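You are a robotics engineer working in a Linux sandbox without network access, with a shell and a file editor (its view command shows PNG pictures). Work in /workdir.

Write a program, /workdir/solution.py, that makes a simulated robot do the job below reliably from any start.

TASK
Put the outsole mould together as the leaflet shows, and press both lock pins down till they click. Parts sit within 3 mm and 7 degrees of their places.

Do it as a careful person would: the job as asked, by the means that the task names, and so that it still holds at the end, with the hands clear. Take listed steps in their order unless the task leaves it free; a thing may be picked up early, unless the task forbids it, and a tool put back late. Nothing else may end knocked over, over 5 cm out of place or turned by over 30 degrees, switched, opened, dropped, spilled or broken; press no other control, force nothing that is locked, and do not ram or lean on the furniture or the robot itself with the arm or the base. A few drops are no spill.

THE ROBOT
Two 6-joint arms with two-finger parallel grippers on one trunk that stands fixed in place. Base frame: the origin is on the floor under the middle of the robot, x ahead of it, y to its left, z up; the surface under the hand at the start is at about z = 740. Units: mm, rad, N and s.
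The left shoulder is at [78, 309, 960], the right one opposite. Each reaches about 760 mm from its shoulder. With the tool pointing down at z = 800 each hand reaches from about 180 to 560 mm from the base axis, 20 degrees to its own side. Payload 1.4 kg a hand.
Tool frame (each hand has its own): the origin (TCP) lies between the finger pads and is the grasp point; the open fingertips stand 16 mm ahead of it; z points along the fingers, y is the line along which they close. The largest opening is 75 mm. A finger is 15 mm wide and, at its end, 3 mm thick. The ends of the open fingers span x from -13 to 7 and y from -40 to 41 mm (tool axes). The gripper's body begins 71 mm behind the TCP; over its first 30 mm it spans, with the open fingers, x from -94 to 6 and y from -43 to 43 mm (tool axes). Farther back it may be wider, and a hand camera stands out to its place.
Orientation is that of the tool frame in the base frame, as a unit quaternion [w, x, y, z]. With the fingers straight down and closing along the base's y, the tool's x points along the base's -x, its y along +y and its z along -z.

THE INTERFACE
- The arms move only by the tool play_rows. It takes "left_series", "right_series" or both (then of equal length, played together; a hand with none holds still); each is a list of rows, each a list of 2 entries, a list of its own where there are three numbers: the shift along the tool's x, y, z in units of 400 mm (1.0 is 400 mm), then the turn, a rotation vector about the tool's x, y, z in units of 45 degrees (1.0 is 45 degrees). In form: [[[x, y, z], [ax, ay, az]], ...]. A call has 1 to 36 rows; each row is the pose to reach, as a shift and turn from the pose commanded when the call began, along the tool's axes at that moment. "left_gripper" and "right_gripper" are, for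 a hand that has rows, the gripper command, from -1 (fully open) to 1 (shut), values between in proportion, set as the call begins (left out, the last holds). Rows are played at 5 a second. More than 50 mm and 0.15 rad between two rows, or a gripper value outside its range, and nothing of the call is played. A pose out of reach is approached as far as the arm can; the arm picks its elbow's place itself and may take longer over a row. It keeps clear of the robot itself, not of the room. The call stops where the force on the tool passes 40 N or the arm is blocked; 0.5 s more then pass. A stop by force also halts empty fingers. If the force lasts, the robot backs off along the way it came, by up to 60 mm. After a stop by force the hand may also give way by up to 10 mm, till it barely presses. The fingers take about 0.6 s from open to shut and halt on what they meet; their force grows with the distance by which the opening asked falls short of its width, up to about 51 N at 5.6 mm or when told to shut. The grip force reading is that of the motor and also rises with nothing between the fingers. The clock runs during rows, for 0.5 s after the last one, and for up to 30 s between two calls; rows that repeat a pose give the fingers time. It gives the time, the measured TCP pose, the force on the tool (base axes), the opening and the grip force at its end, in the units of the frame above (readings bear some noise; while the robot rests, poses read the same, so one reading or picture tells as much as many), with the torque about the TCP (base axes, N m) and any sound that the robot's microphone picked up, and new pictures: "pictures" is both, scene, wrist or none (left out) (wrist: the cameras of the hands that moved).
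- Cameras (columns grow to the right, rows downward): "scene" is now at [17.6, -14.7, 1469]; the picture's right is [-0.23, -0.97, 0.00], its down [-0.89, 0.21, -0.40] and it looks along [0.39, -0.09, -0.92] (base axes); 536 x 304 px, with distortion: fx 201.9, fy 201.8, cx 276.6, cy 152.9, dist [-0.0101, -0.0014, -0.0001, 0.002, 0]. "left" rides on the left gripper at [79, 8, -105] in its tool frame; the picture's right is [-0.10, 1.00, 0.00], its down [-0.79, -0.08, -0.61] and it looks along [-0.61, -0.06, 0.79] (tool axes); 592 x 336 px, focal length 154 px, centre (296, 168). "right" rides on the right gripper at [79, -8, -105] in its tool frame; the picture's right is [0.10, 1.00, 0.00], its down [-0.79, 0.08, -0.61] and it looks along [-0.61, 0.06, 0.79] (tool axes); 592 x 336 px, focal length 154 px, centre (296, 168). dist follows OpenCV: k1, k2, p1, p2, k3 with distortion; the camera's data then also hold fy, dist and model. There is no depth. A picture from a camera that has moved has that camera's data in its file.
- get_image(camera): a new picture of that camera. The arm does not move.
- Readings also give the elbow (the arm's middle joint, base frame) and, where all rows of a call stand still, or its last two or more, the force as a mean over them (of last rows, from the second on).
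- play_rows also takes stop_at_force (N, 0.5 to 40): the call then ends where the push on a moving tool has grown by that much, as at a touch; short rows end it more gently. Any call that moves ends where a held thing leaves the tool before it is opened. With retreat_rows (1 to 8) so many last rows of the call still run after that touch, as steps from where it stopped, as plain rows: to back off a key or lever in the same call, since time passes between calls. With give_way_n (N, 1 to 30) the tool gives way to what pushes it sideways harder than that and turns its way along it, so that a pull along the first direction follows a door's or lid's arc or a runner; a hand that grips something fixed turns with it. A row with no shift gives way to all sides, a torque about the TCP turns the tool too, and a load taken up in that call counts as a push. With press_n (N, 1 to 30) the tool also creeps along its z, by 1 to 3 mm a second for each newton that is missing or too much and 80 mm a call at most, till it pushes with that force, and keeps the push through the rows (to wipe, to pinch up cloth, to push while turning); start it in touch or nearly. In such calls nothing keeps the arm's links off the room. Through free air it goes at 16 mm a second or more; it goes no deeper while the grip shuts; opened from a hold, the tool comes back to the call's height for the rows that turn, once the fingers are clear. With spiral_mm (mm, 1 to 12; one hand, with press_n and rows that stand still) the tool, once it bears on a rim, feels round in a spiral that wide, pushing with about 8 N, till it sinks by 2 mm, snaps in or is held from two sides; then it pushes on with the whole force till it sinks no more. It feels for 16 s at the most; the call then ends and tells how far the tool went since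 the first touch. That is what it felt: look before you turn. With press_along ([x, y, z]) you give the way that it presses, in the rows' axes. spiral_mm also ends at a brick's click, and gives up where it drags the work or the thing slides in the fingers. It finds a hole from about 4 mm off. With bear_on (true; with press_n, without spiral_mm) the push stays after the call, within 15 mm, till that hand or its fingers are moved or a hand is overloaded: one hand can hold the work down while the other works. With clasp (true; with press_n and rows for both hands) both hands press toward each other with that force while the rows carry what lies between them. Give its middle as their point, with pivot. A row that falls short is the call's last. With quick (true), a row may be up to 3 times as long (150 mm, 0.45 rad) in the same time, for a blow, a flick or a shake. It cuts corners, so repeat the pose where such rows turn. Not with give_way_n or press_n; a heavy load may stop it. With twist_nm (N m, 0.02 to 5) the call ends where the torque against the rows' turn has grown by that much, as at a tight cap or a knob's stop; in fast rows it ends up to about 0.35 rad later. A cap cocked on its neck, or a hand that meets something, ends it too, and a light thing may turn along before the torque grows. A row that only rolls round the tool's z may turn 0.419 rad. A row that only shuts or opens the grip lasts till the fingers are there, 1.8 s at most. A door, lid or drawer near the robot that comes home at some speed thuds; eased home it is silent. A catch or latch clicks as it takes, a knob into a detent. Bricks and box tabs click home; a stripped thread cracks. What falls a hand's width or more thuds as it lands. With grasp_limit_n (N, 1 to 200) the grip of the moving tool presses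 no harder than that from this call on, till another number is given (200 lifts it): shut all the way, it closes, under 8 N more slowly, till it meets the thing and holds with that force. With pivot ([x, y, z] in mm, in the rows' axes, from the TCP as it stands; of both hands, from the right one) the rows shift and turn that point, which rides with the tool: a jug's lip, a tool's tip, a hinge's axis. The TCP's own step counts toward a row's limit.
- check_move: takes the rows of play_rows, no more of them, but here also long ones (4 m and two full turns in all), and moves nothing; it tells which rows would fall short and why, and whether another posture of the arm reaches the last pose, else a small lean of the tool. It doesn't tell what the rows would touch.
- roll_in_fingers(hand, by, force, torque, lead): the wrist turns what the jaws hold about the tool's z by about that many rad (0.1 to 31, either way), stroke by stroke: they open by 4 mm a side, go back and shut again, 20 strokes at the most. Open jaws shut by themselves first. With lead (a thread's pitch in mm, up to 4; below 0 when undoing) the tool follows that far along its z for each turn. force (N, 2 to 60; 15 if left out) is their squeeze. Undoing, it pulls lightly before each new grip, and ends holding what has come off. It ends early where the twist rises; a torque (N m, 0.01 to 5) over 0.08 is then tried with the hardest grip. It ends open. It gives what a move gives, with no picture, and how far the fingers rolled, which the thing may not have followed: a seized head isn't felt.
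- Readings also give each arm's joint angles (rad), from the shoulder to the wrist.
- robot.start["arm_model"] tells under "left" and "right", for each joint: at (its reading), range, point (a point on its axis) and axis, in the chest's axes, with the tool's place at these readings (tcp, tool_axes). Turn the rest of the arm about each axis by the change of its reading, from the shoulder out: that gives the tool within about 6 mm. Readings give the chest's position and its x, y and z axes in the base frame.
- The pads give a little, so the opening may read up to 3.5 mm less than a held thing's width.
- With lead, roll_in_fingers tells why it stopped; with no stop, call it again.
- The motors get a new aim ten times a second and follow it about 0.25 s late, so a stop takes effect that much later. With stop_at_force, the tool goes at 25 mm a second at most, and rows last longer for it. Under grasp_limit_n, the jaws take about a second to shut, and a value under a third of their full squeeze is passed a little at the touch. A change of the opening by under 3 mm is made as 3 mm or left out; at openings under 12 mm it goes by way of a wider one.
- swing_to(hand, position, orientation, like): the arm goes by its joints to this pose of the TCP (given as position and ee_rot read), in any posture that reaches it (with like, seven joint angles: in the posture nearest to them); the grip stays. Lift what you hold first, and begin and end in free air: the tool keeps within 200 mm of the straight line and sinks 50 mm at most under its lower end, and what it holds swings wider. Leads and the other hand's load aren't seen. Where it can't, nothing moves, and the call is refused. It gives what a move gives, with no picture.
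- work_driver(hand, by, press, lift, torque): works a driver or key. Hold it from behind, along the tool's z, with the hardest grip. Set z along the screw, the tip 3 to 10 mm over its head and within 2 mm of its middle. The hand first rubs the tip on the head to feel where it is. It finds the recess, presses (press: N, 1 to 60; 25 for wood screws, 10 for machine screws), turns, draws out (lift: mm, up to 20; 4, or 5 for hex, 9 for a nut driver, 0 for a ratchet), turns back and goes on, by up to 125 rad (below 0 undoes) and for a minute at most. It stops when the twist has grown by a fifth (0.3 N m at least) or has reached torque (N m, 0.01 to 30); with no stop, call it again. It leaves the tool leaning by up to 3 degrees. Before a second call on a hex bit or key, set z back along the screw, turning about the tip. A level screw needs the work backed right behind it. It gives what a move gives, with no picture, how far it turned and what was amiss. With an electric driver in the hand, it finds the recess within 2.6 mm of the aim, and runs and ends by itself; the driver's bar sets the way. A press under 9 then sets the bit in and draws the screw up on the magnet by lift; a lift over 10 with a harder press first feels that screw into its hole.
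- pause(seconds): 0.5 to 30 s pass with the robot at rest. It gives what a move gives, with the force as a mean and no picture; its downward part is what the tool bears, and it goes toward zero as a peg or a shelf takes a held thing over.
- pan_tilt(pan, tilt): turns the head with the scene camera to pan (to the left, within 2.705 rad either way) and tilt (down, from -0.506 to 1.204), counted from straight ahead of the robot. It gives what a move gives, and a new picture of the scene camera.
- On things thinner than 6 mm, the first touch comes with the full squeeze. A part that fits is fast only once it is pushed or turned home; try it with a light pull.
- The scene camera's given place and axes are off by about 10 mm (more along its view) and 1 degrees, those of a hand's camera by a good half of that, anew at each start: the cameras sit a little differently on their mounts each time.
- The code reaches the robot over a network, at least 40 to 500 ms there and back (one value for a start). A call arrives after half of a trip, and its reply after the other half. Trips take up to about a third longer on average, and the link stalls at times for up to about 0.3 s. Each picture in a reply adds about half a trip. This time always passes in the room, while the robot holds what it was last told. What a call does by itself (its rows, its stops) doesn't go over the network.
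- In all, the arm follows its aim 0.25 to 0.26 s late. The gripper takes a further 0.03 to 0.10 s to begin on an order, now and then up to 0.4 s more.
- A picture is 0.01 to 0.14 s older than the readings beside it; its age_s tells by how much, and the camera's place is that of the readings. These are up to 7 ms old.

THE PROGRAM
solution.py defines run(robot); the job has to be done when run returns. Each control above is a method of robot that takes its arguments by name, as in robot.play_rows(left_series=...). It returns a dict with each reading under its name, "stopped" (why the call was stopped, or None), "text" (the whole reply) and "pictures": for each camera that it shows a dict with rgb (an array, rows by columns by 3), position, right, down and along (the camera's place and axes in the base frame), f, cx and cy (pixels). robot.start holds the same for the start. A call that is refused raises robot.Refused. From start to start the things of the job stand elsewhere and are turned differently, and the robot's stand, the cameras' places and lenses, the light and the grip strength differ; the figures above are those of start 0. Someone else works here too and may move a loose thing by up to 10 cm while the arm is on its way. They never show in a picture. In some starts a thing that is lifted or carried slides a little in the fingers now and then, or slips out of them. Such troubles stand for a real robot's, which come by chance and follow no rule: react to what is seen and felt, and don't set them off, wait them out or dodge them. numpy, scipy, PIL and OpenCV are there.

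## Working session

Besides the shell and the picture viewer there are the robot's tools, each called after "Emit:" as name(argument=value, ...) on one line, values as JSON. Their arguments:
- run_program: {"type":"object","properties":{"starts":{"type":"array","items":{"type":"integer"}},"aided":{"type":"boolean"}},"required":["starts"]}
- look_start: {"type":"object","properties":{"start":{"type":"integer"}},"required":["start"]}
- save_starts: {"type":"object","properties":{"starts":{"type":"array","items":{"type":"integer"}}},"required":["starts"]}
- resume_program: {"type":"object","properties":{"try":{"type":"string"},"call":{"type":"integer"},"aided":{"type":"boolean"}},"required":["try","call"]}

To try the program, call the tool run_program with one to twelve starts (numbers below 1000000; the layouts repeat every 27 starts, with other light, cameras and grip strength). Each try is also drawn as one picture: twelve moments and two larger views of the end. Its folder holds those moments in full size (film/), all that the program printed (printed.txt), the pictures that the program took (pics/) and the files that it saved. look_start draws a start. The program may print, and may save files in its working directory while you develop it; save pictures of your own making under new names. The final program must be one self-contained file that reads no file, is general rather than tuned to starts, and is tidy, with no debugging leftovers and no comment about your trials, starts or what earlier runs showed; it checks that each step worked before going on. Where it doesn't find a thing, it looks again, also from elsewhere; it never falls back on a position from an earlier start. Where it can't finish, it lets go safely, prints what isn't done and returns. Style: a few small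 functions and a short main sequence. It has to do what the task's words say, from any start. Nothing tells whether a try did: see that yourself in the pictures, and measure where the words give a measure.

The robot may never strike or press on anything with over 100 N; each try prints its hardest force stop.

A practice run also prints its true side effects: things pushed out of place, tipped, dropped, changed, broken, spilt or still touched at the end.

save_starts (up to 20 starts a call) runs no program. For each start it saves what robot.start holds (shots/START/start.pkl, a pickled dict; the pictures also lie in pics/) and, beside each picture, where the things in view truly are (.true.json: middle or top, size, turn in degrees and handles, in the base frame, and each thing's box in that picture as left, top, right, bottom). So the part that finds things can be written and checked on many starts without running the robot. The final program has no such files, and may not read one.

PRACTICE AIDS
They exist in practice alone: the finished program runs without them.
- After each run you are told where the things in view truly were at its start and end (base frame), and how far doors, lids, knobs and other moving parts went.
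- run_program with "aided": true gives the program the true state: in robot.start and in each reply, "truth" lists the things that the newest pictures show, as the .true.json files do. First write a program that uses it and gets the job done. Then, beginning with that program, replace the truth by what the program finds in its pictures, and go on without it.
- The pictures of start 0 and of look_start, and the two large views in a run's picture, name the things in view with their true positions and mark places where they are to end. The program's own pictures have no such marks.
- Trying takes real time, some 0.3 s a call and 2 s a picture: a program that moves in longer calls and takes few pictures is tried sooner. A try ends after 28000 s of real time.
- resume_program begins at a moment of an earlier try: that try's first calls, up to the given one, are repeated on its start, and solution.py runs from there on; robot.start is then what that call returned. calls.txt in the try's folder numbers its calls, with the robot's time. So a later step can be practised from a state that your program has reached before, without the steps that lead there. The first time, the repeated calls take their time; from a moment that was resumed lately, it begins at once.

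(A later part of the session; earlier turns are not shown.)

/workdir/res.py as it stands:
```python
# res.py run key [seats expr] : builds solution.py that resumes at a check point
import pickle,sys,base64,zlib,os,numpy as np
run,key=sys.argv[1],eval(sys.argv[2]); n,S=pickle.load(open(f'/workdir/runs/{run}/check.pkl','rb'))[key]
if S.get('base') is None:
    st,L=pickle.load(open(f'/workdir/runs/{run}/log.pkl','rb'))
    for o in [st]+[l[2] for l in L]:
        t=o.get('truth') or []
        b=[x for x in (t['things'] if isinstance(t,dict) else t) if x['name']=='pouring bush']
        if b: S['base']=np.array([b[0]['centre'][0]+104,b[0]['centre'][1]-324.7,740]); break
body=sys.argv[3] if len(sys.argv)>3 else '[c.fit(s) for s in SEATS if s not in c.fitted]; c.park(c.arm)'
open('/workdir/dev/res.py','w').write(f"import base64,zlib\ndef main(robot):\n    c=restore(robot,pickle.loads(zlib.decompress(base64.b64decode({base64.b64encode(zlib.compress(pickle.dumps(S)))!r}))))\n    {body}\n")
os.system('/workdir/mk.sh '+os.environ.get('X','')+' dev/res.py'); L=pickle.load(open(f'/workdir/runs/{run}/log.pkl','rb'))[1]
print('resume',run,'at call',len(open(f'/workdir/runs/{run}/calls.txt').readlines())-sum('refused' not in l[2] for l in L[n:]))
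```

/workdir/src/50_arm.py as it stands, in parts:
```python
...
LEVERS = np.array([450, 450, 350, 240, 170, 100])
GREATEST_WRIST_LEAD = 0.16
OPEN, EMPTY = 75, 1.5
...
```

```bash
cd /workdir && cat dev/hook.py
```

```text
# ======== development harness
import builtins, pickle, sys, time, traceback
np.set_printoptions(precision=2, suppress=True, linewidth=200)
_out = open('out.txt', 'w')
LOG = []
import re
def dbg(*a): builtins.print(f'[{len(LOG)}]', re.sub(r'(?<=[\[ ]) +','',' '.join(map(str,a))), file=_out, flush=True)
KEYS=set()
class Tap:
    def __init__(s, robot): s._r = robot; s.start = robot.start; s.Refused = robot.Refused; s.last = robot.start
    def __getattr__(s, name):
        f = getattr(s._r, name)
        def call(**kw):
            try: o = f(**kw)
            except s.Refused as e:
                LOG.append((name, kw, {'refused': str(e)})); dbg('REFUSED', name, e); raise
            LOG.append((name, kw, o)); s.last = o
            if o.get('stopped'): dbg('STOPPED', o['stopped'][:150])
            for line in o['text'].split('\n'):
                if name!='check_move' and re.search('heard|reach',line): dbg('SOUND',line[:150])
            return o
        return call
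NAMES={'heel tread plate':'heel','arch tread plate':'arch','ball tread plate':'ball','toe tread plate':'toe','size stamp':'stamp','heel filler':'filler','mould frame':'frame','mould lid':'lid','guide pin':'guide pin','air vent':'vent','pouring bush':'bush','lock pin':'lock pin'}
TAP=[]
def all_truth():
    for o in [TAP[0].start]+[l[2] for l in LOG]:
        t=o.get('truth') or []
        yield from (t['things'] if isinstance(t,dict) else t)
BASE=[]
def base_centre():
    if BASE: return BASE[0]
    for t in all_truth():
        if t['name']=='pouring bush': return np.array([t['centre'][0]+104,t['centre'][1]-324.7,740])
def truth_of(thing):
    B=base_centre(); m=moved(thing.where(),thing.middle)
    if B is None: return ''
    t=TAP[0].last.get('truth') or []
    c=[(rot_z(90*DEG)@(t['centre']-B),t) for t in (t['things'] if isinstance(t,dict) else t) if NAMES.get(t['name'])==thing.name]
    if not c: return ''
    p,t=min(c,key=lambda x:norm(x[0]-m)); return f"true err {np.round(m-p,1)} yaw {t['yaw']+90:.0f} tilt {t['tilt']}"
def show(thing):
    w=thing.where(); return f"{thing.name} {np.round(w[:3,3],1)} yaw {heading(w)/DEG:.1f} up {np.round(w[:2,2]/DEG,1)} {truth_of(thing)}"
def drawview(world,view,things,scale=2,gain=1.2):
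    im=cv2.resize(np.clip(view.rgb[...,::-1]*gain,0,255).astype(np.uint8),None,fx=scale,fy=scale,interpolation=cv2.INTER_CUBIC)
    for t in things:
        rows,tones=world.visible_edges(view,t) if t.prisms[0].tone else ([],0)
        if t.name=='leaflet':
            for x,y in view.pixels(moved(t.pose,t.corners[len(t.corners)//2:])): cv2.circle(im,(int(x*scale),int(y*scale)),1,(255,0,0),-1)
        if not len(rows): continue
        px=view.pixels(rows[:,0]); r,n,o,c,s=world.measure(view,t,world.covariance,0)
        for (x,y),oo,cc in zip(px,o,c):
            cv2.circle(im,(int(((x+.5)*scale-.5)*16),int(((y+.5)*scale-.5)*16)),12,(0,255,0) if cc>.3 and abs(oo)<1 else (0,0,255),-1,cv2.LINE_AA,4)
    return im
def wrap(cls,name):
    def deco(f):
        old=getattr(cls,name); setattr(cls,name,lambda s,*a,**k:f(old,s,*a,**k))
    return deco
@wrap(Cell,'look')
def _(old,s,arm,*a,**k):
    E={k:x.copy() for k,x in arm.errors.items()}; v=old(s,arm,*a,**k); E,arm.errors=arm.errors,E; T=arm.tool(); arm.errors=E; e=twist_between(T,arm.tool())
    dbg('look',arm.name[0],np.round(arm.tool()[:3,3]),'inn',np.round(e[:3],1),' '.join(f'{t.name[:3]}{g*100:.0f}' for t,g in v.shares.items() if g>=0),f'q3 {arm.angles[2]:.1f} |',rel(arm) if arm.load else rel(arm.other) if arm.other.load else '')
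    cv2.imwrite(f'o{len(LOG):04d}.jpg',drawview(s,v,s.things)); return v
@wrap(Cell,'recognise')
def _(old,s,view,names,spot,radius,*x):
    o2=s.observe; R=[]
    def obs(v,th,*a,**k): g=o2(v,th,*a,**k); R.append(f'{th[0].name}@{heading(th[0].pose)/DEG:.0f}:{g[0][0]:.2f}'); return g
    s.observe=obs
    try: n,w=old(s,view,names,spot,radius,*x)
    finally: del s.observe
    dbg('  recognise',np.round(spot),' '.join(sorted(R,key=lambda r:-float(r.split(':')[1]))[:3]),'->',n and show(Thing(n,w))); return n,w
SNAP={}
@wrap(Cell,'picture')
def _(old,s,arm):
    v=old(s,arm)
    SNAP[len(LOG)]=dict(arm=arm.name,cov=np.float32(s.covariance),things=[(t.name,t.pose.copy(),t.holder and t.holder.name) for t in s.things],
        arms={a.name:dict(errors={k:e.copy() for k,e in a.errors.items()},angles=a.angles,direction=a.direction,width=a.width,table_hue=a.table_hue,table_light=getattr(a,'table_light',None)) for a in s.arms})
    return v
_init=Trouble.__init__
def _tinit(s,*a): _init(s,*a); dbg('TROUBLE',*a)
Trouble.__init__=_tinit
def rel(arm):
    t=arm.load
    return f"{t.name} {np.round(t.where()[:3,3],1)} up {np.round(t.where()[:2,2]/DEG,1)} yaw {heading(t.where())/DEG:.1f} {truth_of(t).split(' yaw')[0][5:]}" if t else f"T {np.round(arm.tool()[:3,3],1)}"
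WATCH=[]
def watch():
    t=TAP[0].last.get('truth') or []; B=base_centre(); out=''
    for x in (t['things'] if isinstance(t,dict) else t) if WATCH else ():
        n=NAMES.get(x['name']); p=rot_z(90*DEG)@(x['centre']-B)
        if n in('vent','guide pin','lock pin') and p[2]>30 and abs(p[1])<40 and p[0]*WATCH[0]>0 and abs(p[0])<150:
            out+=f"{n[0].upper()}({p[0]:.0f},{p[1]:.0f},{p[2]-30*(n=='lock pin'):.0f})t{x['tilt']}"+(f"y{x['yaw']:.0f} " if n=='vent' else ' ')
    return out
def force(arm): return np.round(rot_z(90*DEG)@TAP[0].last[arm.name+'_wrist_force'],1)
@wrap(Arm,'glide')
def _(old,s,tool,*a,**k):
    r=old(s,tool,*a,**k); e=twist_between(tool,s.tool()); dbg('  glide err',np.round(e[:3],1),np.round(e[3:]/DEG,1),'F',force(s),rel(s)); return r
@wrap(Arm,'grip')
def _(old,s,w,**k):
    T=s.tool(); r=old(s,w,**k); dbg('  grip',round(w,1),'moved',np.round(s.tool()[:3,3]-T[:3,3],1),'w',s.width,rel(s),'leads',np.int32(s.leads.ravel()*1000)); return r
@wrap(Arm,'squeeze')
def _(old,s):
    T=s.tool(); old(s); dbg('  grip 0 moved',np.round(s.tool()[:3,3]-T[:3,3],1),'w',s.width,rel(s))
CHUNK=[0]
@wrap(Arm,'urge')
def _(old,s,steps,*a,**k):
    if CHUNK[0]:
        def play(aims,**kk):
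            del s.play
            for i in range(0,len(aims),CHUNK[0]):
                r=s.play(aims[i:i+CHUNK[0]],**kk); dbg('     .',i+CHUNK[0],'F',force(s),rel(s))
            return r
        s.play=play
    r=old(s,steps,*a,**k)
    if QUIET[0]: QUIET.append('%.1f,%.1f,%.0f'%(*(s.load.where()-steps[-1][0]@s.load.pose)[:2,3],s.load.where()[2,3])+(f'F{norm(steps[-1][1]):.1f}' if norm(steps[-1][1])>.5 else '')); return r
    e=twist_between(steps[-1][0],s.tool()); dbg('  urge  lag',np.round(e[:3],1),np.round(e[3:]/DEG,1),'F',force(s),rel(s),watch()); return r
KIN=[]
@wrap(Arm,'read')
def _(old,s,r):
    old(s,r); KIN.append((len(LOG),s.name,getattr(s,'aim',s.angles).copy(),s.angles.copy(),np.r_[r[s.name+'_wrist_force'],r[s.name+'_torque']],r.get(s.name+'_mean force'),r['t']))
def pitch_of(T): return round(math.atan2(-T[2,0],-T[2,2])/DEG)
def desc(h): return '-' if not h else f'{h.arm.name[0]} c{h.cost:.1f} w{h.width:.0f} p{pitch_of(h.start@h.grip)}/{pitch_of(h.goal@h.grip)} y{heading(-h.start@h.grip)/DEG:.0f}/{heading(-h.goal@h.grip)/DEG:.0f}'
def state(s):
    return dict(v2=1,cov=s.covariance.copy(),things=[(t.name,t.pose.copy(),t.holder and t.holder.name) for t in s.things],arm=s.arm.name,missing=list(s.missing),fallen=set(s.fallen),origin=s.origin,base=base_centre(),
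      locked=[SEATS.index(k) for k in s.locked],fitted=[(SEATS.index(k),s.things.index(t)) for k,t in s.fitted.items()],
      arms={a.name:{k:v for k,v in pickle.loads(pickle.dumps({k:v for k,v in a.__dict__.items() if k not in('robot','load','other')})).items()} for a in s.arms})
def restore(robot,S):
    c=Fitter(robot); A={a.name:a for a in c.arms}
    for t in list(c.things): c.remove(t)
    for name,where,h in S['things']:
        t=c.add(name,where.copy(),np.zeros(6)); t.holder=A.get(h)
        if h: A[h].load=t
    c.locked={SEATS[i] for i in S.get('locked',())}; c.origin=S.get('origin')
    c.base=c.things[0]; c.covariance=S['cov']; c.arm=A[S['arm']]; c.missing=S['missing']; c.fallen=S.get('fallen',set()); BASE.extend([S['base']] if S.get('base') is not None else []); c.fitted={SEATS[i if 'v2' in S else {10:11,11:12,12:10}.get(i,i)]:c.things[j] for i,j in S['fitted']}
    for h,d in S['arms'].items(): A[h].__dict__.update(d)
    if not c.named('robot'): c.add('robot',c.arms[0].root()@inverse(c.arms[0].shoulder),np.zeros(6))
    return c
CHECK={}
@wrap(Fitter,'fit')
def _(old,s,seat):
    CHECK[SEATS.index(seat)]=(len(LOG),state(s)); dbg('=====',SEATS.index(seat),seat.name,'t',TAP[0].last['t']); old(s,seat); dbg('===== done',show(s.fitted[seat]))
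@wrap(Fitter,'plan')
def _(old,s,thing,seat):
    t0=time.time(); h=old(s,thing,seat)
    if not h: dbg('== no plan',show(thing)); return h
    dbg('== plan',show(thing),'|',desc(h),f'o{h.opening:.0f} tilt{(h.start@h.grip)[2,1]:.2f}','->',h.seat and h.seat.name,np.round(h.goal[:3,3]),f'{time.time()-t0:.1f}s'); return h
@wrap(Fitter,'feel_in')
def _(old,s,arm,seat,goal,way,lean,aside,w):
    dbg('== feel',seat.name,np.round(way[:2],1),round(lean/DEG),aside,'goal',np.round(s.place_of(seat)[:3,3],1)); old(s,arm,seat,goal,way,lean,aside,w)
@wrap(Fitter,'sink')
def _(old,s,*a):
    r=old(s,*a); dbg('== sunk',r,np.round(a[0].load.where()[:3,3]-a[2][:3,3],1),truth_of(a[0].load)); return r
@wrap(Fitter,'check_load')
def _(old,s,arm,*a):
    p=arm.load.pose.copy(); old(s,arm,*a); e=twist_between(p,arm.load.pose)
    if norm(e[:3])>1.5 or norm(e[3:])>2*DEG: dbg('== slid',np.round(e[:3],1),np.round(e[3:]/DEG,1),rel(arm))
@wrap(Fitter,'drag')
def _(old,s,thing):
    CHECK['drag',len(LOG)]=(len(LOG),state(s)); dbg('== drag',show(thing)); old(s,thing); dbg('== dragged',show(thing))
@wrap(Fitter,'recover')
def _(old,s):
    dbg('== recover',s.arm.width); old(s)
@wrap(Fitter,'press')
def _(old,s,seat):
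    pin=s.fitted[seat]; CHECK['press',len(s.locked)]=(len(LOG),state(s)); WATCH[:]=[pin.pose[0,3]]; dbg('== press',show(pin)); r=old(s,seat); dbg('== pressed',r,show(pin),watch()); WATCH[:]=[]; return r
@wrap(Fitter,'is_seated')
def _(old,s,thing,seat):
    r=old(s,thing,seat); dbg('== seated',r,show(thing)); return r
real_run=run
@wrap(Fitter,'steer')
def _(old,s,arm,*a):
    old(s,arm,*a); dbg('== steered',rel(arm),watch())
@wrap(Fitter,'thread')
def _(old,s,arm,seat,stance):
    WATCH[:]=[seat.place[0]]; CHECK['thread',SEATS.index(seat)]=(len(LOG),state(s)); dbg('== thread')
    try: old(s,arm,seat,stance); dbg('== caught',rel(arm),watch())
    finally: WATCH[:]=[]
@wrap(Fitter,'centre_lid')
def _(old,s,arm,seat,stance):
    old(s,arm,seat,stance); dbg('== centred hole',np.round((s.place_of(seat)[:3,3]-seat.place)[:2],2),'pin',np.round(arm.load.where()[:3,3]-(seat.place[0],0,0),2),watch())
@wrap(Arm,'meets_other')
def _(old,s,path):
    r=old(s,path)
    if r: dbg('== meets other',s.name)
    return r
QUIET=[0]
@wrap(Arm,'creep')
def _(old,s,tool,push,tol):
    n=len(LOG); QUIET[:]=[1]
    try: r=old(s,tool,push,tol)
    finally: trace=QUIET[1:]; QUIET[:]=[0]
    dbg('  creep',len(LOG)-n,np.round(-r,1),rel(s),watch(),' '.join(trace)); return r
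@wrap(Fitter,'watch')
def _(old,s,arm):
    old(s,arm); dbg('== watch',[(np.round(w.tool()[:3,3]),round(w.gap(w.angles)),round(norm((w.tool()@w.mount())[:3,3]-arm.load.where()[:3,3])),round(math.acos(abs(w.tool()[:3,1]@arm.tool()[:3,1]))/DEG),pitch_of(w.tool())) for w in s.watchers])
@wrap(Fitter,'mend')
def _(old,s):
    CHECK['mend',len(s.locked)]=(len(LOG),state(s)); dbg('===== mend'); old(s)
def run(robot):
    tap = Tap(robot)
    TAP.append(tap)
    try: main(tap)
    except Exception:
        dbg(traceback.format_exc()[-700:]); builtins.print(traceback.format_exc()[-150:])
    finally: pickle.dump((dict(robot.start), LOG), open('log.pkl', 'wb')); pickle.dump(SNAP,open('snap.pkl','wb')); pickle.dump(KIN,open('kin.pkl','wb')); pickle.dump(CHECK,open('check.pkl','wb'))
```

```bash
cd /workdir && sed -i 's/GREATEST_WRIST_LEAD = 0.16/GREATEST_WRIST_LEAD = 0.11/' src/50_arm.py && python3 res.py 084_start30 "('press',1)" "c.lock(LOCKS[1]); c.park(c.arm)" && ls runs | tail -12
```

```text
resume 084_start30 at call 1067
083_start36
083_start39
083_start40
083_start41
084_start30
084_start39
084_start56
084_start58
084_start60
084_start62
084_start65
084_start69
```

Emit:
resume_program(try="084_start30", call=1067, aided=true)

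```text
start 30: the program ran to its end; ended at 2171 s after 75 calls; force stops 0; side effects: none; picture: runs/085_start30/film.png
truly, at the start (base frame, mm): heel tread plate middle [488.0, -467.0, 752.0], turned 100.0 degrees; arch tread plate middle [397.0, -370.0, 747.0], turned -170.0 degrees; ball tread plate middle [498.0, -324.0, 747.0], turned 2.0 degrees; toe tread plate middle [617.0, -387.0, 747.0], turned 166.0 degrees; size stamp middle [517.0, -251.0, 750.0], turned 77.0 degrees; heel filler middle [574.0, -310.0, 745.0], turned -144.0 degrees; mould frame middle [484.0, -87.0, 751.0], turned -92.0 degrees; mould lid middle [540.0, 111.0, 755.0], turned 2.0 degrees; guide pin middle [667.0, 235.0, 782.0], turned -90.0 degrees; air vent middle [453.0, 235.0, 776.0], turned -90.0 degrees; guide pin middle [627.0, 235.0, 782.0], turned -90.0 degrees; air vent middle [419.0, 235.0, 776.0], turned -90.0 degrees; pouring bush middle [493.0, 235.0, 779.0], turned -90.0 degrees; lock pin middle [393.0, 29.0, 750.0], turned 109.0 degrees; lock pin middle [696.0, 323.0, 750.0], turned -152.0 degrees; yellow sandal middle [477.0, 495.0, 760.0], turned -5.0 degrees
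truly, at the end (base frame, mm): mould frame middle [597.0, -90.0, 779.0], turned -90.0 degrees; mould lid middle [597.0, -91.0, 805.0], turned -90.0 degrees; guide pin middle [597.0, 4.0, 780.0], turned -124.0 degrees; air vent middle [597.0, -149.0, 800.0], turned -135.0 degrees; guide pin middle [597.0, -184.0, 780.0], turned -124.0 degrees; air vent middle [717.0, -2.0, 747.0], turned -140.0 degrees; pouring bush middle [597.0, -55.0, 803.0], turned -121.0 degrees; lock pin middle [597.0, -209.0, 786.0], turned -176.0 degrees; lock pin middle [597.0, 29.0, 787.0], turned -143.0 degrees; yellow sandal middle [477.0, 495.0, 760.0], turned -5.0 degrees; shoe box right lid wing middle [431.0, 673.0, 741.0], turned to 0.0 degrees (shut 90.0, open 0.0); shoe box lid flap middle [552.0, 580.0, 741.0], turned to 0.0 degrees (shut 90.0, open 0.0); buckle pack middle [627.0, 495.0, 751.0], turned -82.0 degrees; shoe box lid middle [552.0, 676.0, 741.0], turned to 0.0 degrees (shut 90.0, open 0.0)
truly, parts that move: shoe box right lid wing turns from 90 (shut) to 0 (open) degrees: 0 at the start, 0 to 0 on the way, 0 at the end; shoe box lid flap turns from 90 (shut) to 0 (open) degrees: 0 at the start, 0 to 0 on the way, 0 at the end; shoe box lid turns from 90 (shut) to 0 (open) degrees: 0 at the start, 0 to 0 on the way, 0 at the end
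```

```bash
cd /workdir && cut -c1-230 runs/085_start30/out.txt && echo ---- && awk -F'[][]' '$2>=985' runs/084_start30/out.txt | cut -c1-210 | grep -v "glide" | head -120
```

```text
[0] == press lock pin [-119. 0. 35.] yaw 0.0 up [0. 0.] true err [-0.3 -0. 2. ] yaw -52 tilt 1
[3] look l [-121. -5. 138.] inn [0.1 -0.4 -0.8] bas75 rac83 ven97 ven86 bus86 gui79 fra5 lid54 loc96 q3 -0.8 | 
[4]  glide err [1.4 1.6 5.9] [0.4 -0.3 -0.1] F [3. 5.4 1.1] T [-120.3 -4.5 125.9]
[5]  glide err [0.5 0.6 0.8] [0.2 -0.2 0. ] F [4.3 9.9 1.1] T [-121.2 -5.5 120.7]
[6] look l [-121. -5. 121.] inn [-0.1 0. -0.2] bas66 rac85 ven97 ven85 bus86 gui84 fra5 lid58 loc76 q3 -0.7 | 
[7]  urge lag [0.7 1.2 2.8] [0.3 -0.2 0. ] F [0.5 1.5 1.2] T [-121.1 -5. 114. ] G(-94,0,40)t1 V(-65,1,60)t0y-149 L(-119,0,34)t1 
[8]  urge lag [-1.6 -2.8 -2.4] [-0.7 0.4 -0. ] F [-5.4 -10. 1.6] T [-122.5 -6.7 111.6] G(-94,0,40)t1 V(-65,1,60)t0y-149 L(-119,0,34)t1 
[9]  urge lag [-1.3 -2.6 -1.7] [-0.5 0.3 -0. ] F [-2.3 -5.9 4.9] T [-122.7 -7.4 109.8] G(-94,0,40)t1 V(-65,1,60)t0y-149 L(-118,1,34)t1 
[10]  urge lag [0.5 -0.2 -1.2] [0.1 0. -0.1] F [-2.8 -2.7 11.8] T [-121.4 -5.8 108.5] G(-94,0,40)t1 V(-65,1,60)t0y-149 L(-118,2,34)t4 
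[11]  urge lag [-0.8 -0.4 -0.9] [-0. 0. 0.] F [-0.2 -1.9 10.4] T [-123. -6.9 107.6] G(-94,0,40)t1 V(-65,1,60)t0y-149 L(-118,2,34)t4 
[12]  urge lag [0.4 1.1 -0.3] [0.4 -0.1 -0. ] F [-0.8 -1.7 12. ] T [-122.4 -6.3 107.3] G(-94,0,40)t1 V(-65,1,60)t0y-149 L(-118,2,33)t5 
[13]  urge lag [1.8 2.1 -1.2] [0.8 -0.3 -0.1] F [-2. -2.1 14.7] T [-121.2 -5.8 106.2] G(-94,0,40)t1 V(-65,1,60)t0y-150 L(-118,2,33)t4 
[14] STOPPED stopped in row 4 (left hand): the arm was blocked (hand on something outside); the commanded pose is now the measured one
[15] TROUBLE the left arm fell short: stopped in row 4 (left hand): the arm was blocked (hand on something outside); the commanded pose is now the measured one
[17]  glide err [0.3 -0.3 -4.6] [-0.5 0.1 -0. ] F [-1.4 -1.1 -2.3] T [-120.7 -4.1 127.4]
[17] == pressed False lock pin [-119. 0. 35.] yaw 0.0 up [0. 0.] true err [-0.3 -1. 4. ] yaw -52 tilt 1 G(-94,0,40)t0 V(-65,1,60)t0y-149 L(-119,1,32)t1 
[17] == press lock pin [-119. 0. 35.] yaw 0.0 up [0. 0.] true err [-0.3 -1. 4. ] yaw -52 tilt 1
[20] look l [-121. -3. 139.] inn [-0.6 0.2 -0.2] bas73 rac80 ven97 ven81 bus92 gui79 fra4 lid56 loc62 q3 -0.8 | 
[21]  glide err [0.3 1.4 5. ] [0.5 -0.2 0. ] F [2.8 4.8 1.4] T [-121.2 -4.2 123.8]
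[22]  glide err [-0.8 -1.9 -2.2] [-0.3 0.1 -0. ] F [-5.2 -10.3 -0.8] T [-122.4 -7.5 116.6]
[23]  glide err [-0.7 -1.6 -1. ] [-0.2 0.1 -0.1] F [-0.2 0.8 -0.4] T [-122.2 -7.1 117.8]
[24]  glide err [0.2 0.3 0.8] [0.1 -0.1 -0.1] F [-3.6 -6.4 -0.5] T [-121.3 -5.3 119.6]
[25] look l [-122. -5. 120.] inn [-0.3 0.1 0.6] bas65 rac83 ven91 ven81 bus84 gui92 fra6 lid57 loc58 q3 -0.7 | 
[26]  urge lag [-0.3 0.7 0.6] [0. -0.1 0.1] F [-3.8 -4.3 1. ] T [-121.7 -4.7 109.6] G(-94,0,40)t0 V(-65,1,60)t0y-149 L(-119,1,32)t1 
[27]  urge lag [-0.8 -0.9 -0.6] [-0.3 0.1 0.1] F [1.7 4.7 4.4] T [-121.7 -4.8 109.1] G(-94,0,40)t0 V(-65,1,60)t0y-149 L(-119,1,32)t1 
[28]  urge lag [-0.5 -0.8 -0.5] [-0.4 0.1 -0. ] F [1.4 2.2 5.5] T [-121.9 -5.6 108.5] G(-94,0,40)t0 V(-65,1,60)t0y-149 L(-119,1,32)t1 
[29]  urge lag [-0.6 -0.9 -1.4] [-0.2 0.1 -0. ] F [1.6 5.9 7.7] T [-122.4 -6.8 107.1] G(-94,0,40)t0 V(-65,1,60)t0y-149 L(-119,0,32)t1 
[30]  urge lag [0.5 0.9 -0.2] [0.4 -0.2 -0. ] F [2. 4.9 11.1] T [-121.9 -6. 106.9] G(-94,0,40)t0 V(-65,1,60)t0y-149 L(-118,1,32)t2 
[31]  urge lag [0.6 1.1 -0.6] [0.2 -0.1 -0. ] F [-2.5 -5.5 11.5] T [-122.1 -6.4 106.4] G(-94,0,40)t0 V(-65,1,60)t0y-149 L(-118,1,32)t2 
[32]  urge lag [1.6 2.4 -1.2] [0.7 -0.5 -0. ] F [-2.1 -1.7 15.5] T [-121.3 -5.5 105.2] G(-94,0,40)t1 V(-65,1,60)t0y-149 L(-118,2,31)t5 
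[33] STOPPED stopped in row 4 (left hand): the arm was blocked (hand on something outside); the commanded pose is now the measured one
[34] TROUBLE the left arm fell short: stopped in row 4 (left hand): the arm was blocked (hand on something outside); the commanded pose is now the measured one
[36]  glide err [-0.7 -0.5 -1.4] [-0.2 0. 0.1] F [-1.5 -1.6 -1.4] T [-121.6 -4.4 130.5]
[36] == pressed False lock pin [-119. 0. 35.] yaw 0.0 up [0. 0.] true err [-0.3 1. 7. ] yaw -52 tilt 2 G(-94,0,40)t1 L(-119,-1,29)t2 
[36] == press lock pin [-119. 0. 35.] yaw 0.0 up [0. 0.] true err [-0.3 1. 7. ] yaw -52 tilt 2
[39] look l [-120. -3. 142.] inn [0.3 -0.6 -0.5] bas74 rac80 ven0 ven83 bus70 gui90 fra3 lid53 loc70 q3 -0.8 | 
[40]  glide err [0.7 0.8 0. ] [0.2 -0.1 -0.1] F [3.5 5.6 -0.9] T [-122.1 -6.7 117.8]
[41]  glide err [0.8 0.1 0.1] [0.1 -0.1 -0.1] F [-0.5 -0.3 -0.4] T [-121.9 -7.4 117.8]
[42] look l [-122. -7. 118.] inn [0.4 0.6 0.4] bas66 rac84 ven0 ven85 bus66 gui91 fra4 lid59 loc35 q3 -0.6 | 
[43]  urge lag [0.5 1.2 2.2] [0.4 -0.1 0. ] F [0. 0.3 2.4] T [-122. -5.9 110.1] G(-94,0,40)t1 L(-119,-1,29)t2 
[44]  urge lag [-0.6 -2. -3.9] [-0.9 0.5 -0. ] F [-4.1 -10.3 1.7] T [-121.5 -5.9 106.3] G(-94,0,40)t1 L(-119,-1,29)t2 
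[45]  urge lag [-0.6 -0.6 -1.1] [-0.1 0.1 0. ] F [0.6 0.8 5.8] T [-122. -5.3 105.1] G(-94,0,40)t1 L(-119,0,29)t0 
[46]  urge lag [-0.1 -0.1 -1. ] [0. 0. 0.] F [-1.1 -2. 7.6] T [-122. -5.8 104.1] G(-94,0,40)t1 L(-119,0,29)t1 
[47]  urge lag [0.3 0.2 -0.2] [0.1 -0.1 -0. ] F [-2.1 -4.7 8.9] T [-122. -6.5 104. ] G(-94,0,40)t1 L(-119,0,29)t1 
[48]  urge lag [0.8 1. -0.6] [0.4 -0.3 -0.1] F [1.9 3.4 13.1] T [-121.9 -6.5 103.4] G(-94,0,40)t0 L(-118,0,28)t2 
[49]  urge lag [1.7 3.5 -1.9] [0.7 -0.4 -0. ] F [-2.3 -5.3 16.2] T [-121.3 -4.5 101.5] G(-94,0,40)t0 L(-118,2,28)t4 
[50]  urge lag [2.1 3.8 -0.3] [1. -0.5 -0. ] F [-0.5 -1.4 18.9] T [-121.1 -4.6 101.2] G(-94,0,40)t0 L(-118,2,28)t5 
[51]  urge lag [2.2 3.6 -1.3] [1. -0.6 -0.1] F [-3.1 -7.3 19. ] T [-121.3 -5.1 100. ] G(-94,0,40)t0 L(-118,2,28)t5 
[52]  urge lag [2.3 4.6 0.3] [1. -0.6 0. ] F [-4.4 -8.3 22.3] T [-121.3 -4.5 100.4] G(-94,0,40)t0 L(-118,2,28)t5 
[53] STOPPED stopped in row 4 (left hand): the arm was blocked (hand on something outside); the commanded pose is now the measured one
[54] TROUBLE the left arm fell short: stopped in row 4 (left hand): the arm was blocked (hand on something outside); the commanded pose is now the measured one
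[56]  glide err [0.1 -0.8 -5.6] [-0.3 -0. -0.1] F [-0. -0.8 -0.3] T [-120.9 -4.7 126.3]
[56] == pressed False lock pin [-119. 0. 35.] yaw 0.0 up [0. 0.] true err [-0.3 -1. 8. ] yaw -53 tilt 2 G(-94,0,40)t0 L(-119,1,28)t2 
[56] == press lock pin [-119. 0. 35.] yaw 0.0 up [0. 0.] true err [-0.3 -1. 8. ] yaw -53 tilt 2
[59] look l [-120. -5. 142.] inn [0.4 -1. -0.2] bas73 rac79 ven0 ven76 bus80 gui78 fra8 lid55 loc47 q3 -0.9 | 
[60]  glide err [1.1 1.3 7. ] [0.6 -0.4 0.2] F [2.1 5.1 0.4] T [-120.8 -4.7 124.9]
[61]  glide err [0.7 0.2 0.6] [0.4 -0.4 -0.1] F [0.6 1.3 1.3] T [-121.2 -5.9 118.5]
[62] look l [-121. -5. 118.] inn [0.4 0.9 -0.1] bas73 rac84 ven0 ven78 bus80 gui77 fra8 lid56 loc30 q3 -0.8 | 
[63]  urge lag [-0.7 0.8 -0.4] [0. -0.1 0. ] F [-0.8 -1.8 1.3] T [-122.3 -4.6 107.1] G(-94,0,40)t0 L(-119,1,28)t2 
[64]  urge lag [-0.7 -2.2 -2. ] [-0.4 0.2 -0.1] F [-0.4 1.9 4.1] T [-121.3 -5.6 105.1] G(-94,0,40)t0 L(-119,1,28)t2 
[65]  urge lag [-0.9 -1.6 -0.3] [-0.2 0. -0.1] F [-2. -5.4 4. ] T [-121.9 -5.8 104.8] G(-94,0,40)t0 L(-119,1,28)t2 
[66]  urge lag [-0.6 -1.5 -1.7] [-0.4 0.2 -0.1] F [-4.6 -7.7 8.5] T [-122.1 -6.5 103.1] G(-94,0,40)t0 L(-119,1,28)t2 
[67]  urge lag [-0.7 -1.7 0. ] [-0.3 0.2 -0.1] F [1. 2.4 11.5] T [-122.6 -7.7 103.1] G(-94,0,40)t0 L(-119,1,28)t2 
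[68]  urge lag [-0.3 -0.9 -0.7] [-0.1 0.1 -0.1] F [-0.1 0.4 13.5] T [-122.7 -7.8 102.4] G(-94,0,40)t0 L(-119,1,28)t2 
[69]  urge lag [0.7 0.6 -4.4] [0.2 -0.3 -0.2] F [-0.6 -0.2 19.8] T [-122. -6.8 98. ] G(-94,0,40)t0 L(-118,1,25)t5 
[70]  urge lag [-0.7 -0.5 -5.2] [-0.1 0.1 0.1] F [-4.1 -7.3 17.5] T [-123.7 -8.3 92.7] G(-94,0,40)t0 L(-118,1,20)t3 
[71] SOUND heard: snap
[71]  urge lag [-0.7 -1.1 -5.3] [-0.3 0.2 -0. ] F [-3.9 -7.2 25. ] T [-123.8 -9.4 87.5] G(-94,0,40)t0 L(-118,1,17)t3 
[72]  urge lag [2.2 3.9 6. ] [0.9 -0.7 0.1] F [-1. -2.6 4.2] T [-121.6 -5.4 93.5] G(-94,0,40)t0 L(-118,1,17)t3 
[74]  glide err [-1.2 -1.8 -8.7] [-0.7 0.2 0. ] F [1.4 -0.6 -0.9] T [-121.8 -5.1 123.3]
[74] == pressed True lock pin [-119. 0. 16.] yaw 0.0 up [0. 0.] true err [-0.3 -0. 0. ] yaw -53 tilt 1 G(-94,0,40)t0 L(-119,0,17)t1 
----
[985] look r [-116. -6. 115.] inn [-0.3 -0.1 0.2] bas82 rac85 ven69 bus79 gui89 fra59 lid67 loc71 q3 -0.1 | lock pin [-119.2 -0.2 50.9] up [0.2 -0.7] yaw 120.6 err [-0.4 -1.6 0.8]
[985] == centred hole [0.05 -0.86] pin [-0.24 -0.2 50.85] G(-94,0,40)t0 V(-65,0,60)t0y-149 L(-119,1,51)t0 
[985] == caught lock pin [-119.2 -0.2 50.9] up [0.2 -0.7] yaw 120.6 err [-0.4 -1.6 0.8] G(-94,0,40)t0 V(-65,0,60)t0y-149 L(-119,1,51)t0 
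[986]  grip 26.5 moved [0. 0. 0.] w 26.5 T [-115.8 -6.3 115.4] leads [-2 -17 -13 -7 -7 -5 2 14 4 9 7 6]
[989] look l [-224. -73. 151.] inn [-1.3 0.7 1. ] bas69 ven70 gui100 fra16 lid68 loc44 q3 0.3 | 
[990] look r [-116. -5. 147.] inn [-0.1 0.7 1.3] bas82 rac90 ven97 bus99 gui75 fra23 lid73 loc32 q3 -0.2 | 
[994] look l [-116. 5. 154.] inn [0.5 1.3 -2.6] bas72 ven96 ven84 bus78 gui50 fra4 lid52 loc40 q3 -0.4 | 
[996] look l [-139. -17. 179.] inn [-0.6 -0.5 0.2] bas62 ven94 bus83 gui67 fra6 lid54 loc33 q3 -0.4 | 
[996] == seated True lock pin [-118.3 -0.4 44. ] yaw -0.1 up [-0.3 0.1] true err [0.3 -0.3 -2. ] yaw -48 tilt 0
[996] ===== done lock pin [-118.3 -0.4 44. ] yaw -0.1 up [-0.3 0.1] true err [0.3 -0.3 -2. ] yaw -48 tilt 0
[996] ===== mend
[998] look l [-55. -25. 138.] inn [0.3 1. 0.3] bas64 ven99 ven82 bus88 gui59 gui65 fra8 lid58 loc83 loc54 q3 -0.4 | 
[998] == seated True bush [-36.2 -0.9 51.1] yaw -0.2 up [0.1 0.7] true err [-0.5 -0.7 1.1] yaw -30 tilt 0
[1001] look r [54. 15. 113.] inn [-0.8 0.2 -0.2] bas98 rac82 ven98 ven100 bus80 gui92 gui83 fra16 lid71 loc36 loc61 q3 -0.2 | 
[1001] == seated True vent [58.2 -1. 50.9] yaw 0.3 up [0.2 -0.5] true err [-1. -0.1 0.9] yaw -46 tilt 0
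[1003] look r [-57. -19. 136.] inn [0.6 -0.5 -0.9] bas96 rac88 ven99 ven99 bus95 gui97 fra7 lid63 loc64 q3 -0.3 | 
[1003] == seated True vent [-65.3 -1.1 51.4] yaw 0.7 up [0.3 -0.6] true err [-0.5 -1.2 1.4] yaw -59 tilt 0
[1003] == press lock pin [119.6 -0.1 41.7] yaw 0.7 up [-0.4 -3.4] true err [0.1 0.1 -0.3] yaw -86 tilt 4
[1006] look r [118. -1. 138.] inn [-0. -1.3 -1.1] bas81 rac85 ven97 ven95 bus77 gui90 fra5 lid70 loc100 q3 -0.8 | 
[1008] look r [119. -1. 125.] inn [-0.1 0.2 0.1] bas84 rac78 ven87 ven97 bus78 gui95 fra1 lid69 loc98 q3 -0.7 | 
[1009]  urge lag [-0.6 2.6 3.1] [0.7 0.2 0. ] F [-1.5 7.6 2.4] T [118.4 2. 120.7] V(59,-1,60)t0y-136 G(94,-0,40)t0 L(119,-1,42)t1 
[1010]  urge lag [1.1 -2.9 -1.5] [-0.9 -0.2 -0.4] F [1.2 -4. 2.8] T [119.9 -1.8 119.2] V(59,-1,60)t0y-136 G(94,-0,40)t0 L(120,-2,42)t3 
[1011]  urge lag [0.7 -2.4 -3.9] [-0.5 -0.2 -0.1] F [-0.4 1.8 3.7] T [119.6 -2. 115.3] V(59,-1,60)t0y-136 G(94,-0,40)t0 L(120,-2,39)t4 
[1012]  urge lag [-0.8 2.7 -5.9] [0.4 0.3 0. ] F [-1.1 6.9 11.3] T [118.2 2.8 109.4] V(59,-0,60)t0y-135 G(94,-0,40)t0 L(119,1,34)t2 
[1013]  urge lag [0.2 -0.8 -2.2] [-0.2 -0.1 -0.1] F [1. -1.9 8.9] T [119.2 -1.1 107.2] V(59,-0,60)t0y-135 G(94,-0,40)t0 L(119,-1,33)t1 
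[1014]  urge lag [-0.1 -0.4 -5.8] [0.2 0.1 0. ] F [-0.9 3.5 11.7] T [119.1 -1.4 101.5] V(59,-0,60)t0y-135 G(94,-0,40)t0 L(119,-1,28)t1 
[1015] SOUND heard: snap
[1015]  urge lag [-0.1 0.6 -12.1] [-0.7 -0.2 -0.1] F [-0.3 5.4 15.9] T [119.2 -1.1 89.4] V(59,-0,60)t0y-135 G(94,-0,40)t0 L(119,-0,16)t1 
[1016]  urge lag [0.1 1.7 3.2] [0.3 0. 0. ] F [1. -10.3 1.6] T [119.3 0.5 92.6] V(59,-0,60)t0y-135 G(94,-0,40)t0 L(119,-0,16)t0 
[1018] == pressed True lock pin [119. 0. 16.] yaw 0.0 up [0. 0.] true err [-0.3 0. 1. ] yaw -86 tilt 0 V(59,-0,60)t0y-135 G(94,-0,40)t0 L(119,-0,16)t0 
[1018] == press lock pin [-119.4 -0.5 44.9] yaw -0.3 up [-0.6 -0.2] true err [-1. -0.6 2.9] yaw -53 tilt 1
[1022] look l [-125. -7. 138.] inn [-0.6 -1.4 -0.8] bas75 rac78 ven96 ven86 bus81 gui82 fra3 lid56 loc77 q3 -0.9 | 
[1026] look l [-122. -6. 128.] inn [-0.3 -0.1 0.2] bas73 rac83 ven95 ven78 bus83 gui75 fra4 lid58 loc71 q3 -0.8 | 
[1027]  urge lag [-0.4 0.4 4.3] [0. 0. -0.] F [2.1 4.9 0.1] T [-122. -5.2 124.8] G(-94,0,40)t0 V(-65,-1,60)t0y-149 L(-119,0,43)t1 
[1028]  urge lag [-1.7 -2.6 -5.1] [-0.9 0.5 -0. ] F [-4.2 -7. 1.7] T [-122.4 -5.9 119.7] G(-94,0,40)t0 V(-65,-1,60)t0y-149 L(-119,0,42)t1 
[1029]  urge lag [0.6 1.5 -0.5] [0.4 -0.3 0. ] F [-2.5 -2.8 3.5] T [-120.4 -2.6 119.2] G(-94,0,40)t0 V(-65,0,60)t0y-149 L(-118,2,42)t4 
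[1030]  urge lag [0.2 -1.4 -2. ] [-0.2 0.1 -0.1] F [0.9 2.8 7.8] T [-121.2 -6.3 117.2] G(-94,0,40)t0 V(-65,0,60)t0y-149 L(-118,1,41)t2 
[1031]  urge lag [-2.4 -6. -7.7] [-1.6 0.7 -0.2] F [-0.3 -0.8 9.7] T [-124.3 -12. 109.5] G(-94,0,40)t0 V(-65,-1,60)t0y-149 L(-119,-2,35)t4 
[1032]  urge lag [-0.7 -1.3 -0.3] [-0.1 0.1 -0. ] F [-0.6 0. 13.8] T [-123.1 -8.2 109. ] G(-94,0,40)t0 V(-65,-1,60)t0y-149 L(-118,0,34)t1 
[1033] STOPPED stopped in row 4 (left hand): the arm was blocked (hand on something outside); the commanded pose is now the measured one
[1034] TROUBLE the left arm fell short: stopped in row 4 (left hand): the arm was blocked (hand on something outside); the commanded pose is now the measured one
[1036] == pressed False lock pin [-119. 0. 35.] yaw 0.0 up [0. 0.] true err [-1.3 -1. 2. ] yaw -53 tilt 2 G(-94,0,40)t1 V(-65,1,60)t0y-149 L(-118,1,34)t2 
[1036] == press lock pin [-119. 0. 35.] yaw 0.0 up [0. 0.] true err [-1.3 -1. 2. ] yaw -53 tilt 2
[1039] look l [-123. -9. 130.] inn [0.8 -0.2 0.4] bas72 rac82 ven96 ven72 bus79 gui82 fra5 lid57 loc64 q3 -0.8 | 
[1042] look l [-121. -5. 122.] inn [-0.1 0.1 0.1] bas71 rac84 ven99 ven89 bus82 gui70 fra8 lid59 loc61 q3 -0.7 | 
[1043]  urge lag [-0. 0.7 1.8] [0.4 -0.3 0. ] F [0.5 0.4 2.5] T [-121.1 -4.6 112.5] G(-94,0,40)t1 V(-65,1,60)t0y-149 L(-118,1,34)t2 
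[1044]  urge lag [-0.7 -1.6 -0.9] [-0.5 0.3 -0. ] F [-2.4 -5. 1.6] T [-121.6 -5.5 111.7] G(-94,0,40)t1 V(-65,1,60)t0y-149 L(-118,1,34)t2 
[1045]  urge lag [-0.1 -1.6 -0.5] [-0.3 0. -0.2] F [2.7 3.7 5. ] T [-121.5 -6.5 111.1] G(-94,0,40)t1 V(-65,1,60)t0y-149 L(-118,1,34)t2 
[1046]  urge lag [-0.2 -1.4 -1.3] [-0.3 0. -0.1] F [-0.6 -1.9 7.6] T [-122.1 -7.2 109.8] G(-94,0,40)t1 V(-65,1,60)t0y-149 L(-118,1,34)t1 
[1047]  urge lag [-2.1 -1.5 -1.1] [-0.1 0.1 0.1] F [-1.7 -4.1 9.4] T [-124.5 -8.2 108.7] G(-94,0,40)t1 V(-65,1,60)t0y-149 L(-119,1,34)t1 
[1048] STOPPED stopped in row 4 (left hand): the arm was blocked (hand on something outside); the commanded pose is now the measured one
[1049] TROUBLE the left arm fell short: stopped in row 4 (left hand): the arm was blocked (hand on something outside); the commanded pose is now the measured one
[1051] == pressed False lock pin [-119. 0. 35.] yaw 0.0 up [0. 0.] true err [-0.3 -0. 2. ] yaw -52 tilt 1 G(-94,0,40)t1 V(-65,1,60)t0y-149 L(-119,0,34)t1 
[1051] == press lock pin [-119. 0. 35.] yaw 0.0 up [0. 0.] true err [-0.3 -0. 2. ] yaw -52 tilt 1
[1054] look l [-122. -4. 138.] inn [-0.6 0.7 0.1] bas76 rac81 ven97 ven79 bus94 gui88 fra3 lid57 loc81 q3 -0.8 | 
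[1058] look l [-122. -5. 118.] inn [0.3 -0. 0.4] bas68 rac85 ven93 ven83 bus85 gui73 fra5 lid61 loc63 q3 -0.7 | 
[1059]  urge lag [0.5 1.7 1.9] [0.4 -0.3 0.1] F [2.9 6.4 2.6] T [-120.8 -3.8 112.1] G(-94,0,40)t1 V(-65,1,60)t0y-149 L(-119,1,34)t1 
[1060]  urge lag [-0.6 -0.6 0.1] [-0.2 0.1 0. ] F [0.3 0.8 3.6] T [-121.5 -4.4 112.3] G(-94,0,40)t1 V(-65,1,60)t0y-149 L(-119,0,34)t1 
[1061]  urge lag [-0.2 -0.2 -1. ] [-0.1 0. -0.1] F [-3.1 -4.7 3.4] T [-121.6 -5.1 111.2] G(-94,0,40)t1 V(-65,1,60)t0y-149 L(-119,0,34)t1 
[1062]  urge lag [0.6 -0.9 -1.3] [-0.2 0.1 -0.1] F [1.1 3.3 7.4] T [-121.3 -6.8 109.9] G(-94,0,40)t1 V(-65,1,60)t0y-149 L(-119,0,34)t1 
[1063]  urge lag [-0.2 -0.9 -0.4] [-0.2 0.2 -0.1] F [-0.6 0.9 10. ] T [-122.7 -7.9 109.4] G(-94,0,40)t1 V(-65,1,60)t0y-149 L(-119,0,34)t0 
[1064] STOPPED stopped in row 4 (left hand): the arm was blocked (hand on something outside); the commanded pose is now the measured one
[1065] TROUBLE the left arm fell short: stopped in row 4 (left hand): the arm was blocked (hand on something outside); the commanded pose is now the measured one
[1067] == pressed False lock pin [-119. 0. 35.] yaw 0.0 up [0. 0.] true err [-0.3 -0. 2. ] yaw -52 tilt 1 G(-94,0,40)t1 V(-65,1,60)t0y-149 L(-119,0,34)t1 
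[1067] == press lock pin [-119. 0. 35.] yaw 0.0 up [0. 0.] true err [-0.3 -0. 2. ] yaw -52 tilt 1
[1070] look l [-121. -5. 138.] inn [0.1 -0.4 -0.8] bas74 rac80 ven99 ven82 bus89 gui79 fra4 lid56 loc96 q3 -0.8 | 
[1072] look l [-121. -5. 121.] inn [-0.3 0.4 -0. ] bas72 rac84 ven95 ven86 bus80 gui86 fra6 lid58 loc79 q3 -0.7 | 
[1073]  urge lag [0.5 0.9 3.3] [0.4 -0.3 -0.1] F [2.3 2.6 1.5] T [-121.2 -5.2 114.1] G(-94,0,40)t1 V(-65,1,60)t0y-149 L(-119,0,34)t1 
[1074]  urge lag [-0.9 -2.6 -3.1] [-0.8 0.3 -0.1] F [-2.4 -4.9 2.7] T [-121.9 -6.5 111.1] G(-94,0,40)t1 V(-65,1,60)t0y-149 L(-119,0,34)t1 
[1075]  urge lag [-1.4 -2. -0.5] [-0.4 0.2 0. ] F [0.3 -0.1 4.3] T [-122.8 -6.8 110.5] G(-94,0,40)t1 V(-65,1,60)t0y-149 L(-119,1,34)t1 
[1076]  urge lag [-0. -0.5 -0.7] [-0. -0.1 0.1] F [1.7 3.3 11.8] T [-121.9 -6.1 109.8] G(-94,0,40)t1 V(-65,1,60)t0y-149 L(-118,1,34)t3 
[1077]  urge lag [-0.2 0.2 -1.2] [0. -0. 0.] F [1.2 3.5 12. ] T [-122.6 -6.3 108.6] G(-94,0,40)t1 V(-65,1,60)t0y-149 L(-118,2,34)t4 
[1078] STOPPED stopped in row 4 (left hand): the arm was blocked (hand on something outside); the commanded pose is now the measured one
[1079] TROUBLE the left arm fell short: stopped in row 4 (left hand): the arm was blocked (hand on something outside); the commanded pose is now the measured one
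[1081] == pressed False lock pin [-119. 0. 35.] yaw 0.0 up [0. 0.] true err [-0.3 -0. 2. ] yaw -52 tilt 1 G(-94,0,40)t1 V(-65,1,60)t0y-149 L(-119,0,34)t1 
[1081] TROUBLE a lock pin does not click
[1081] == recover 0.0
```

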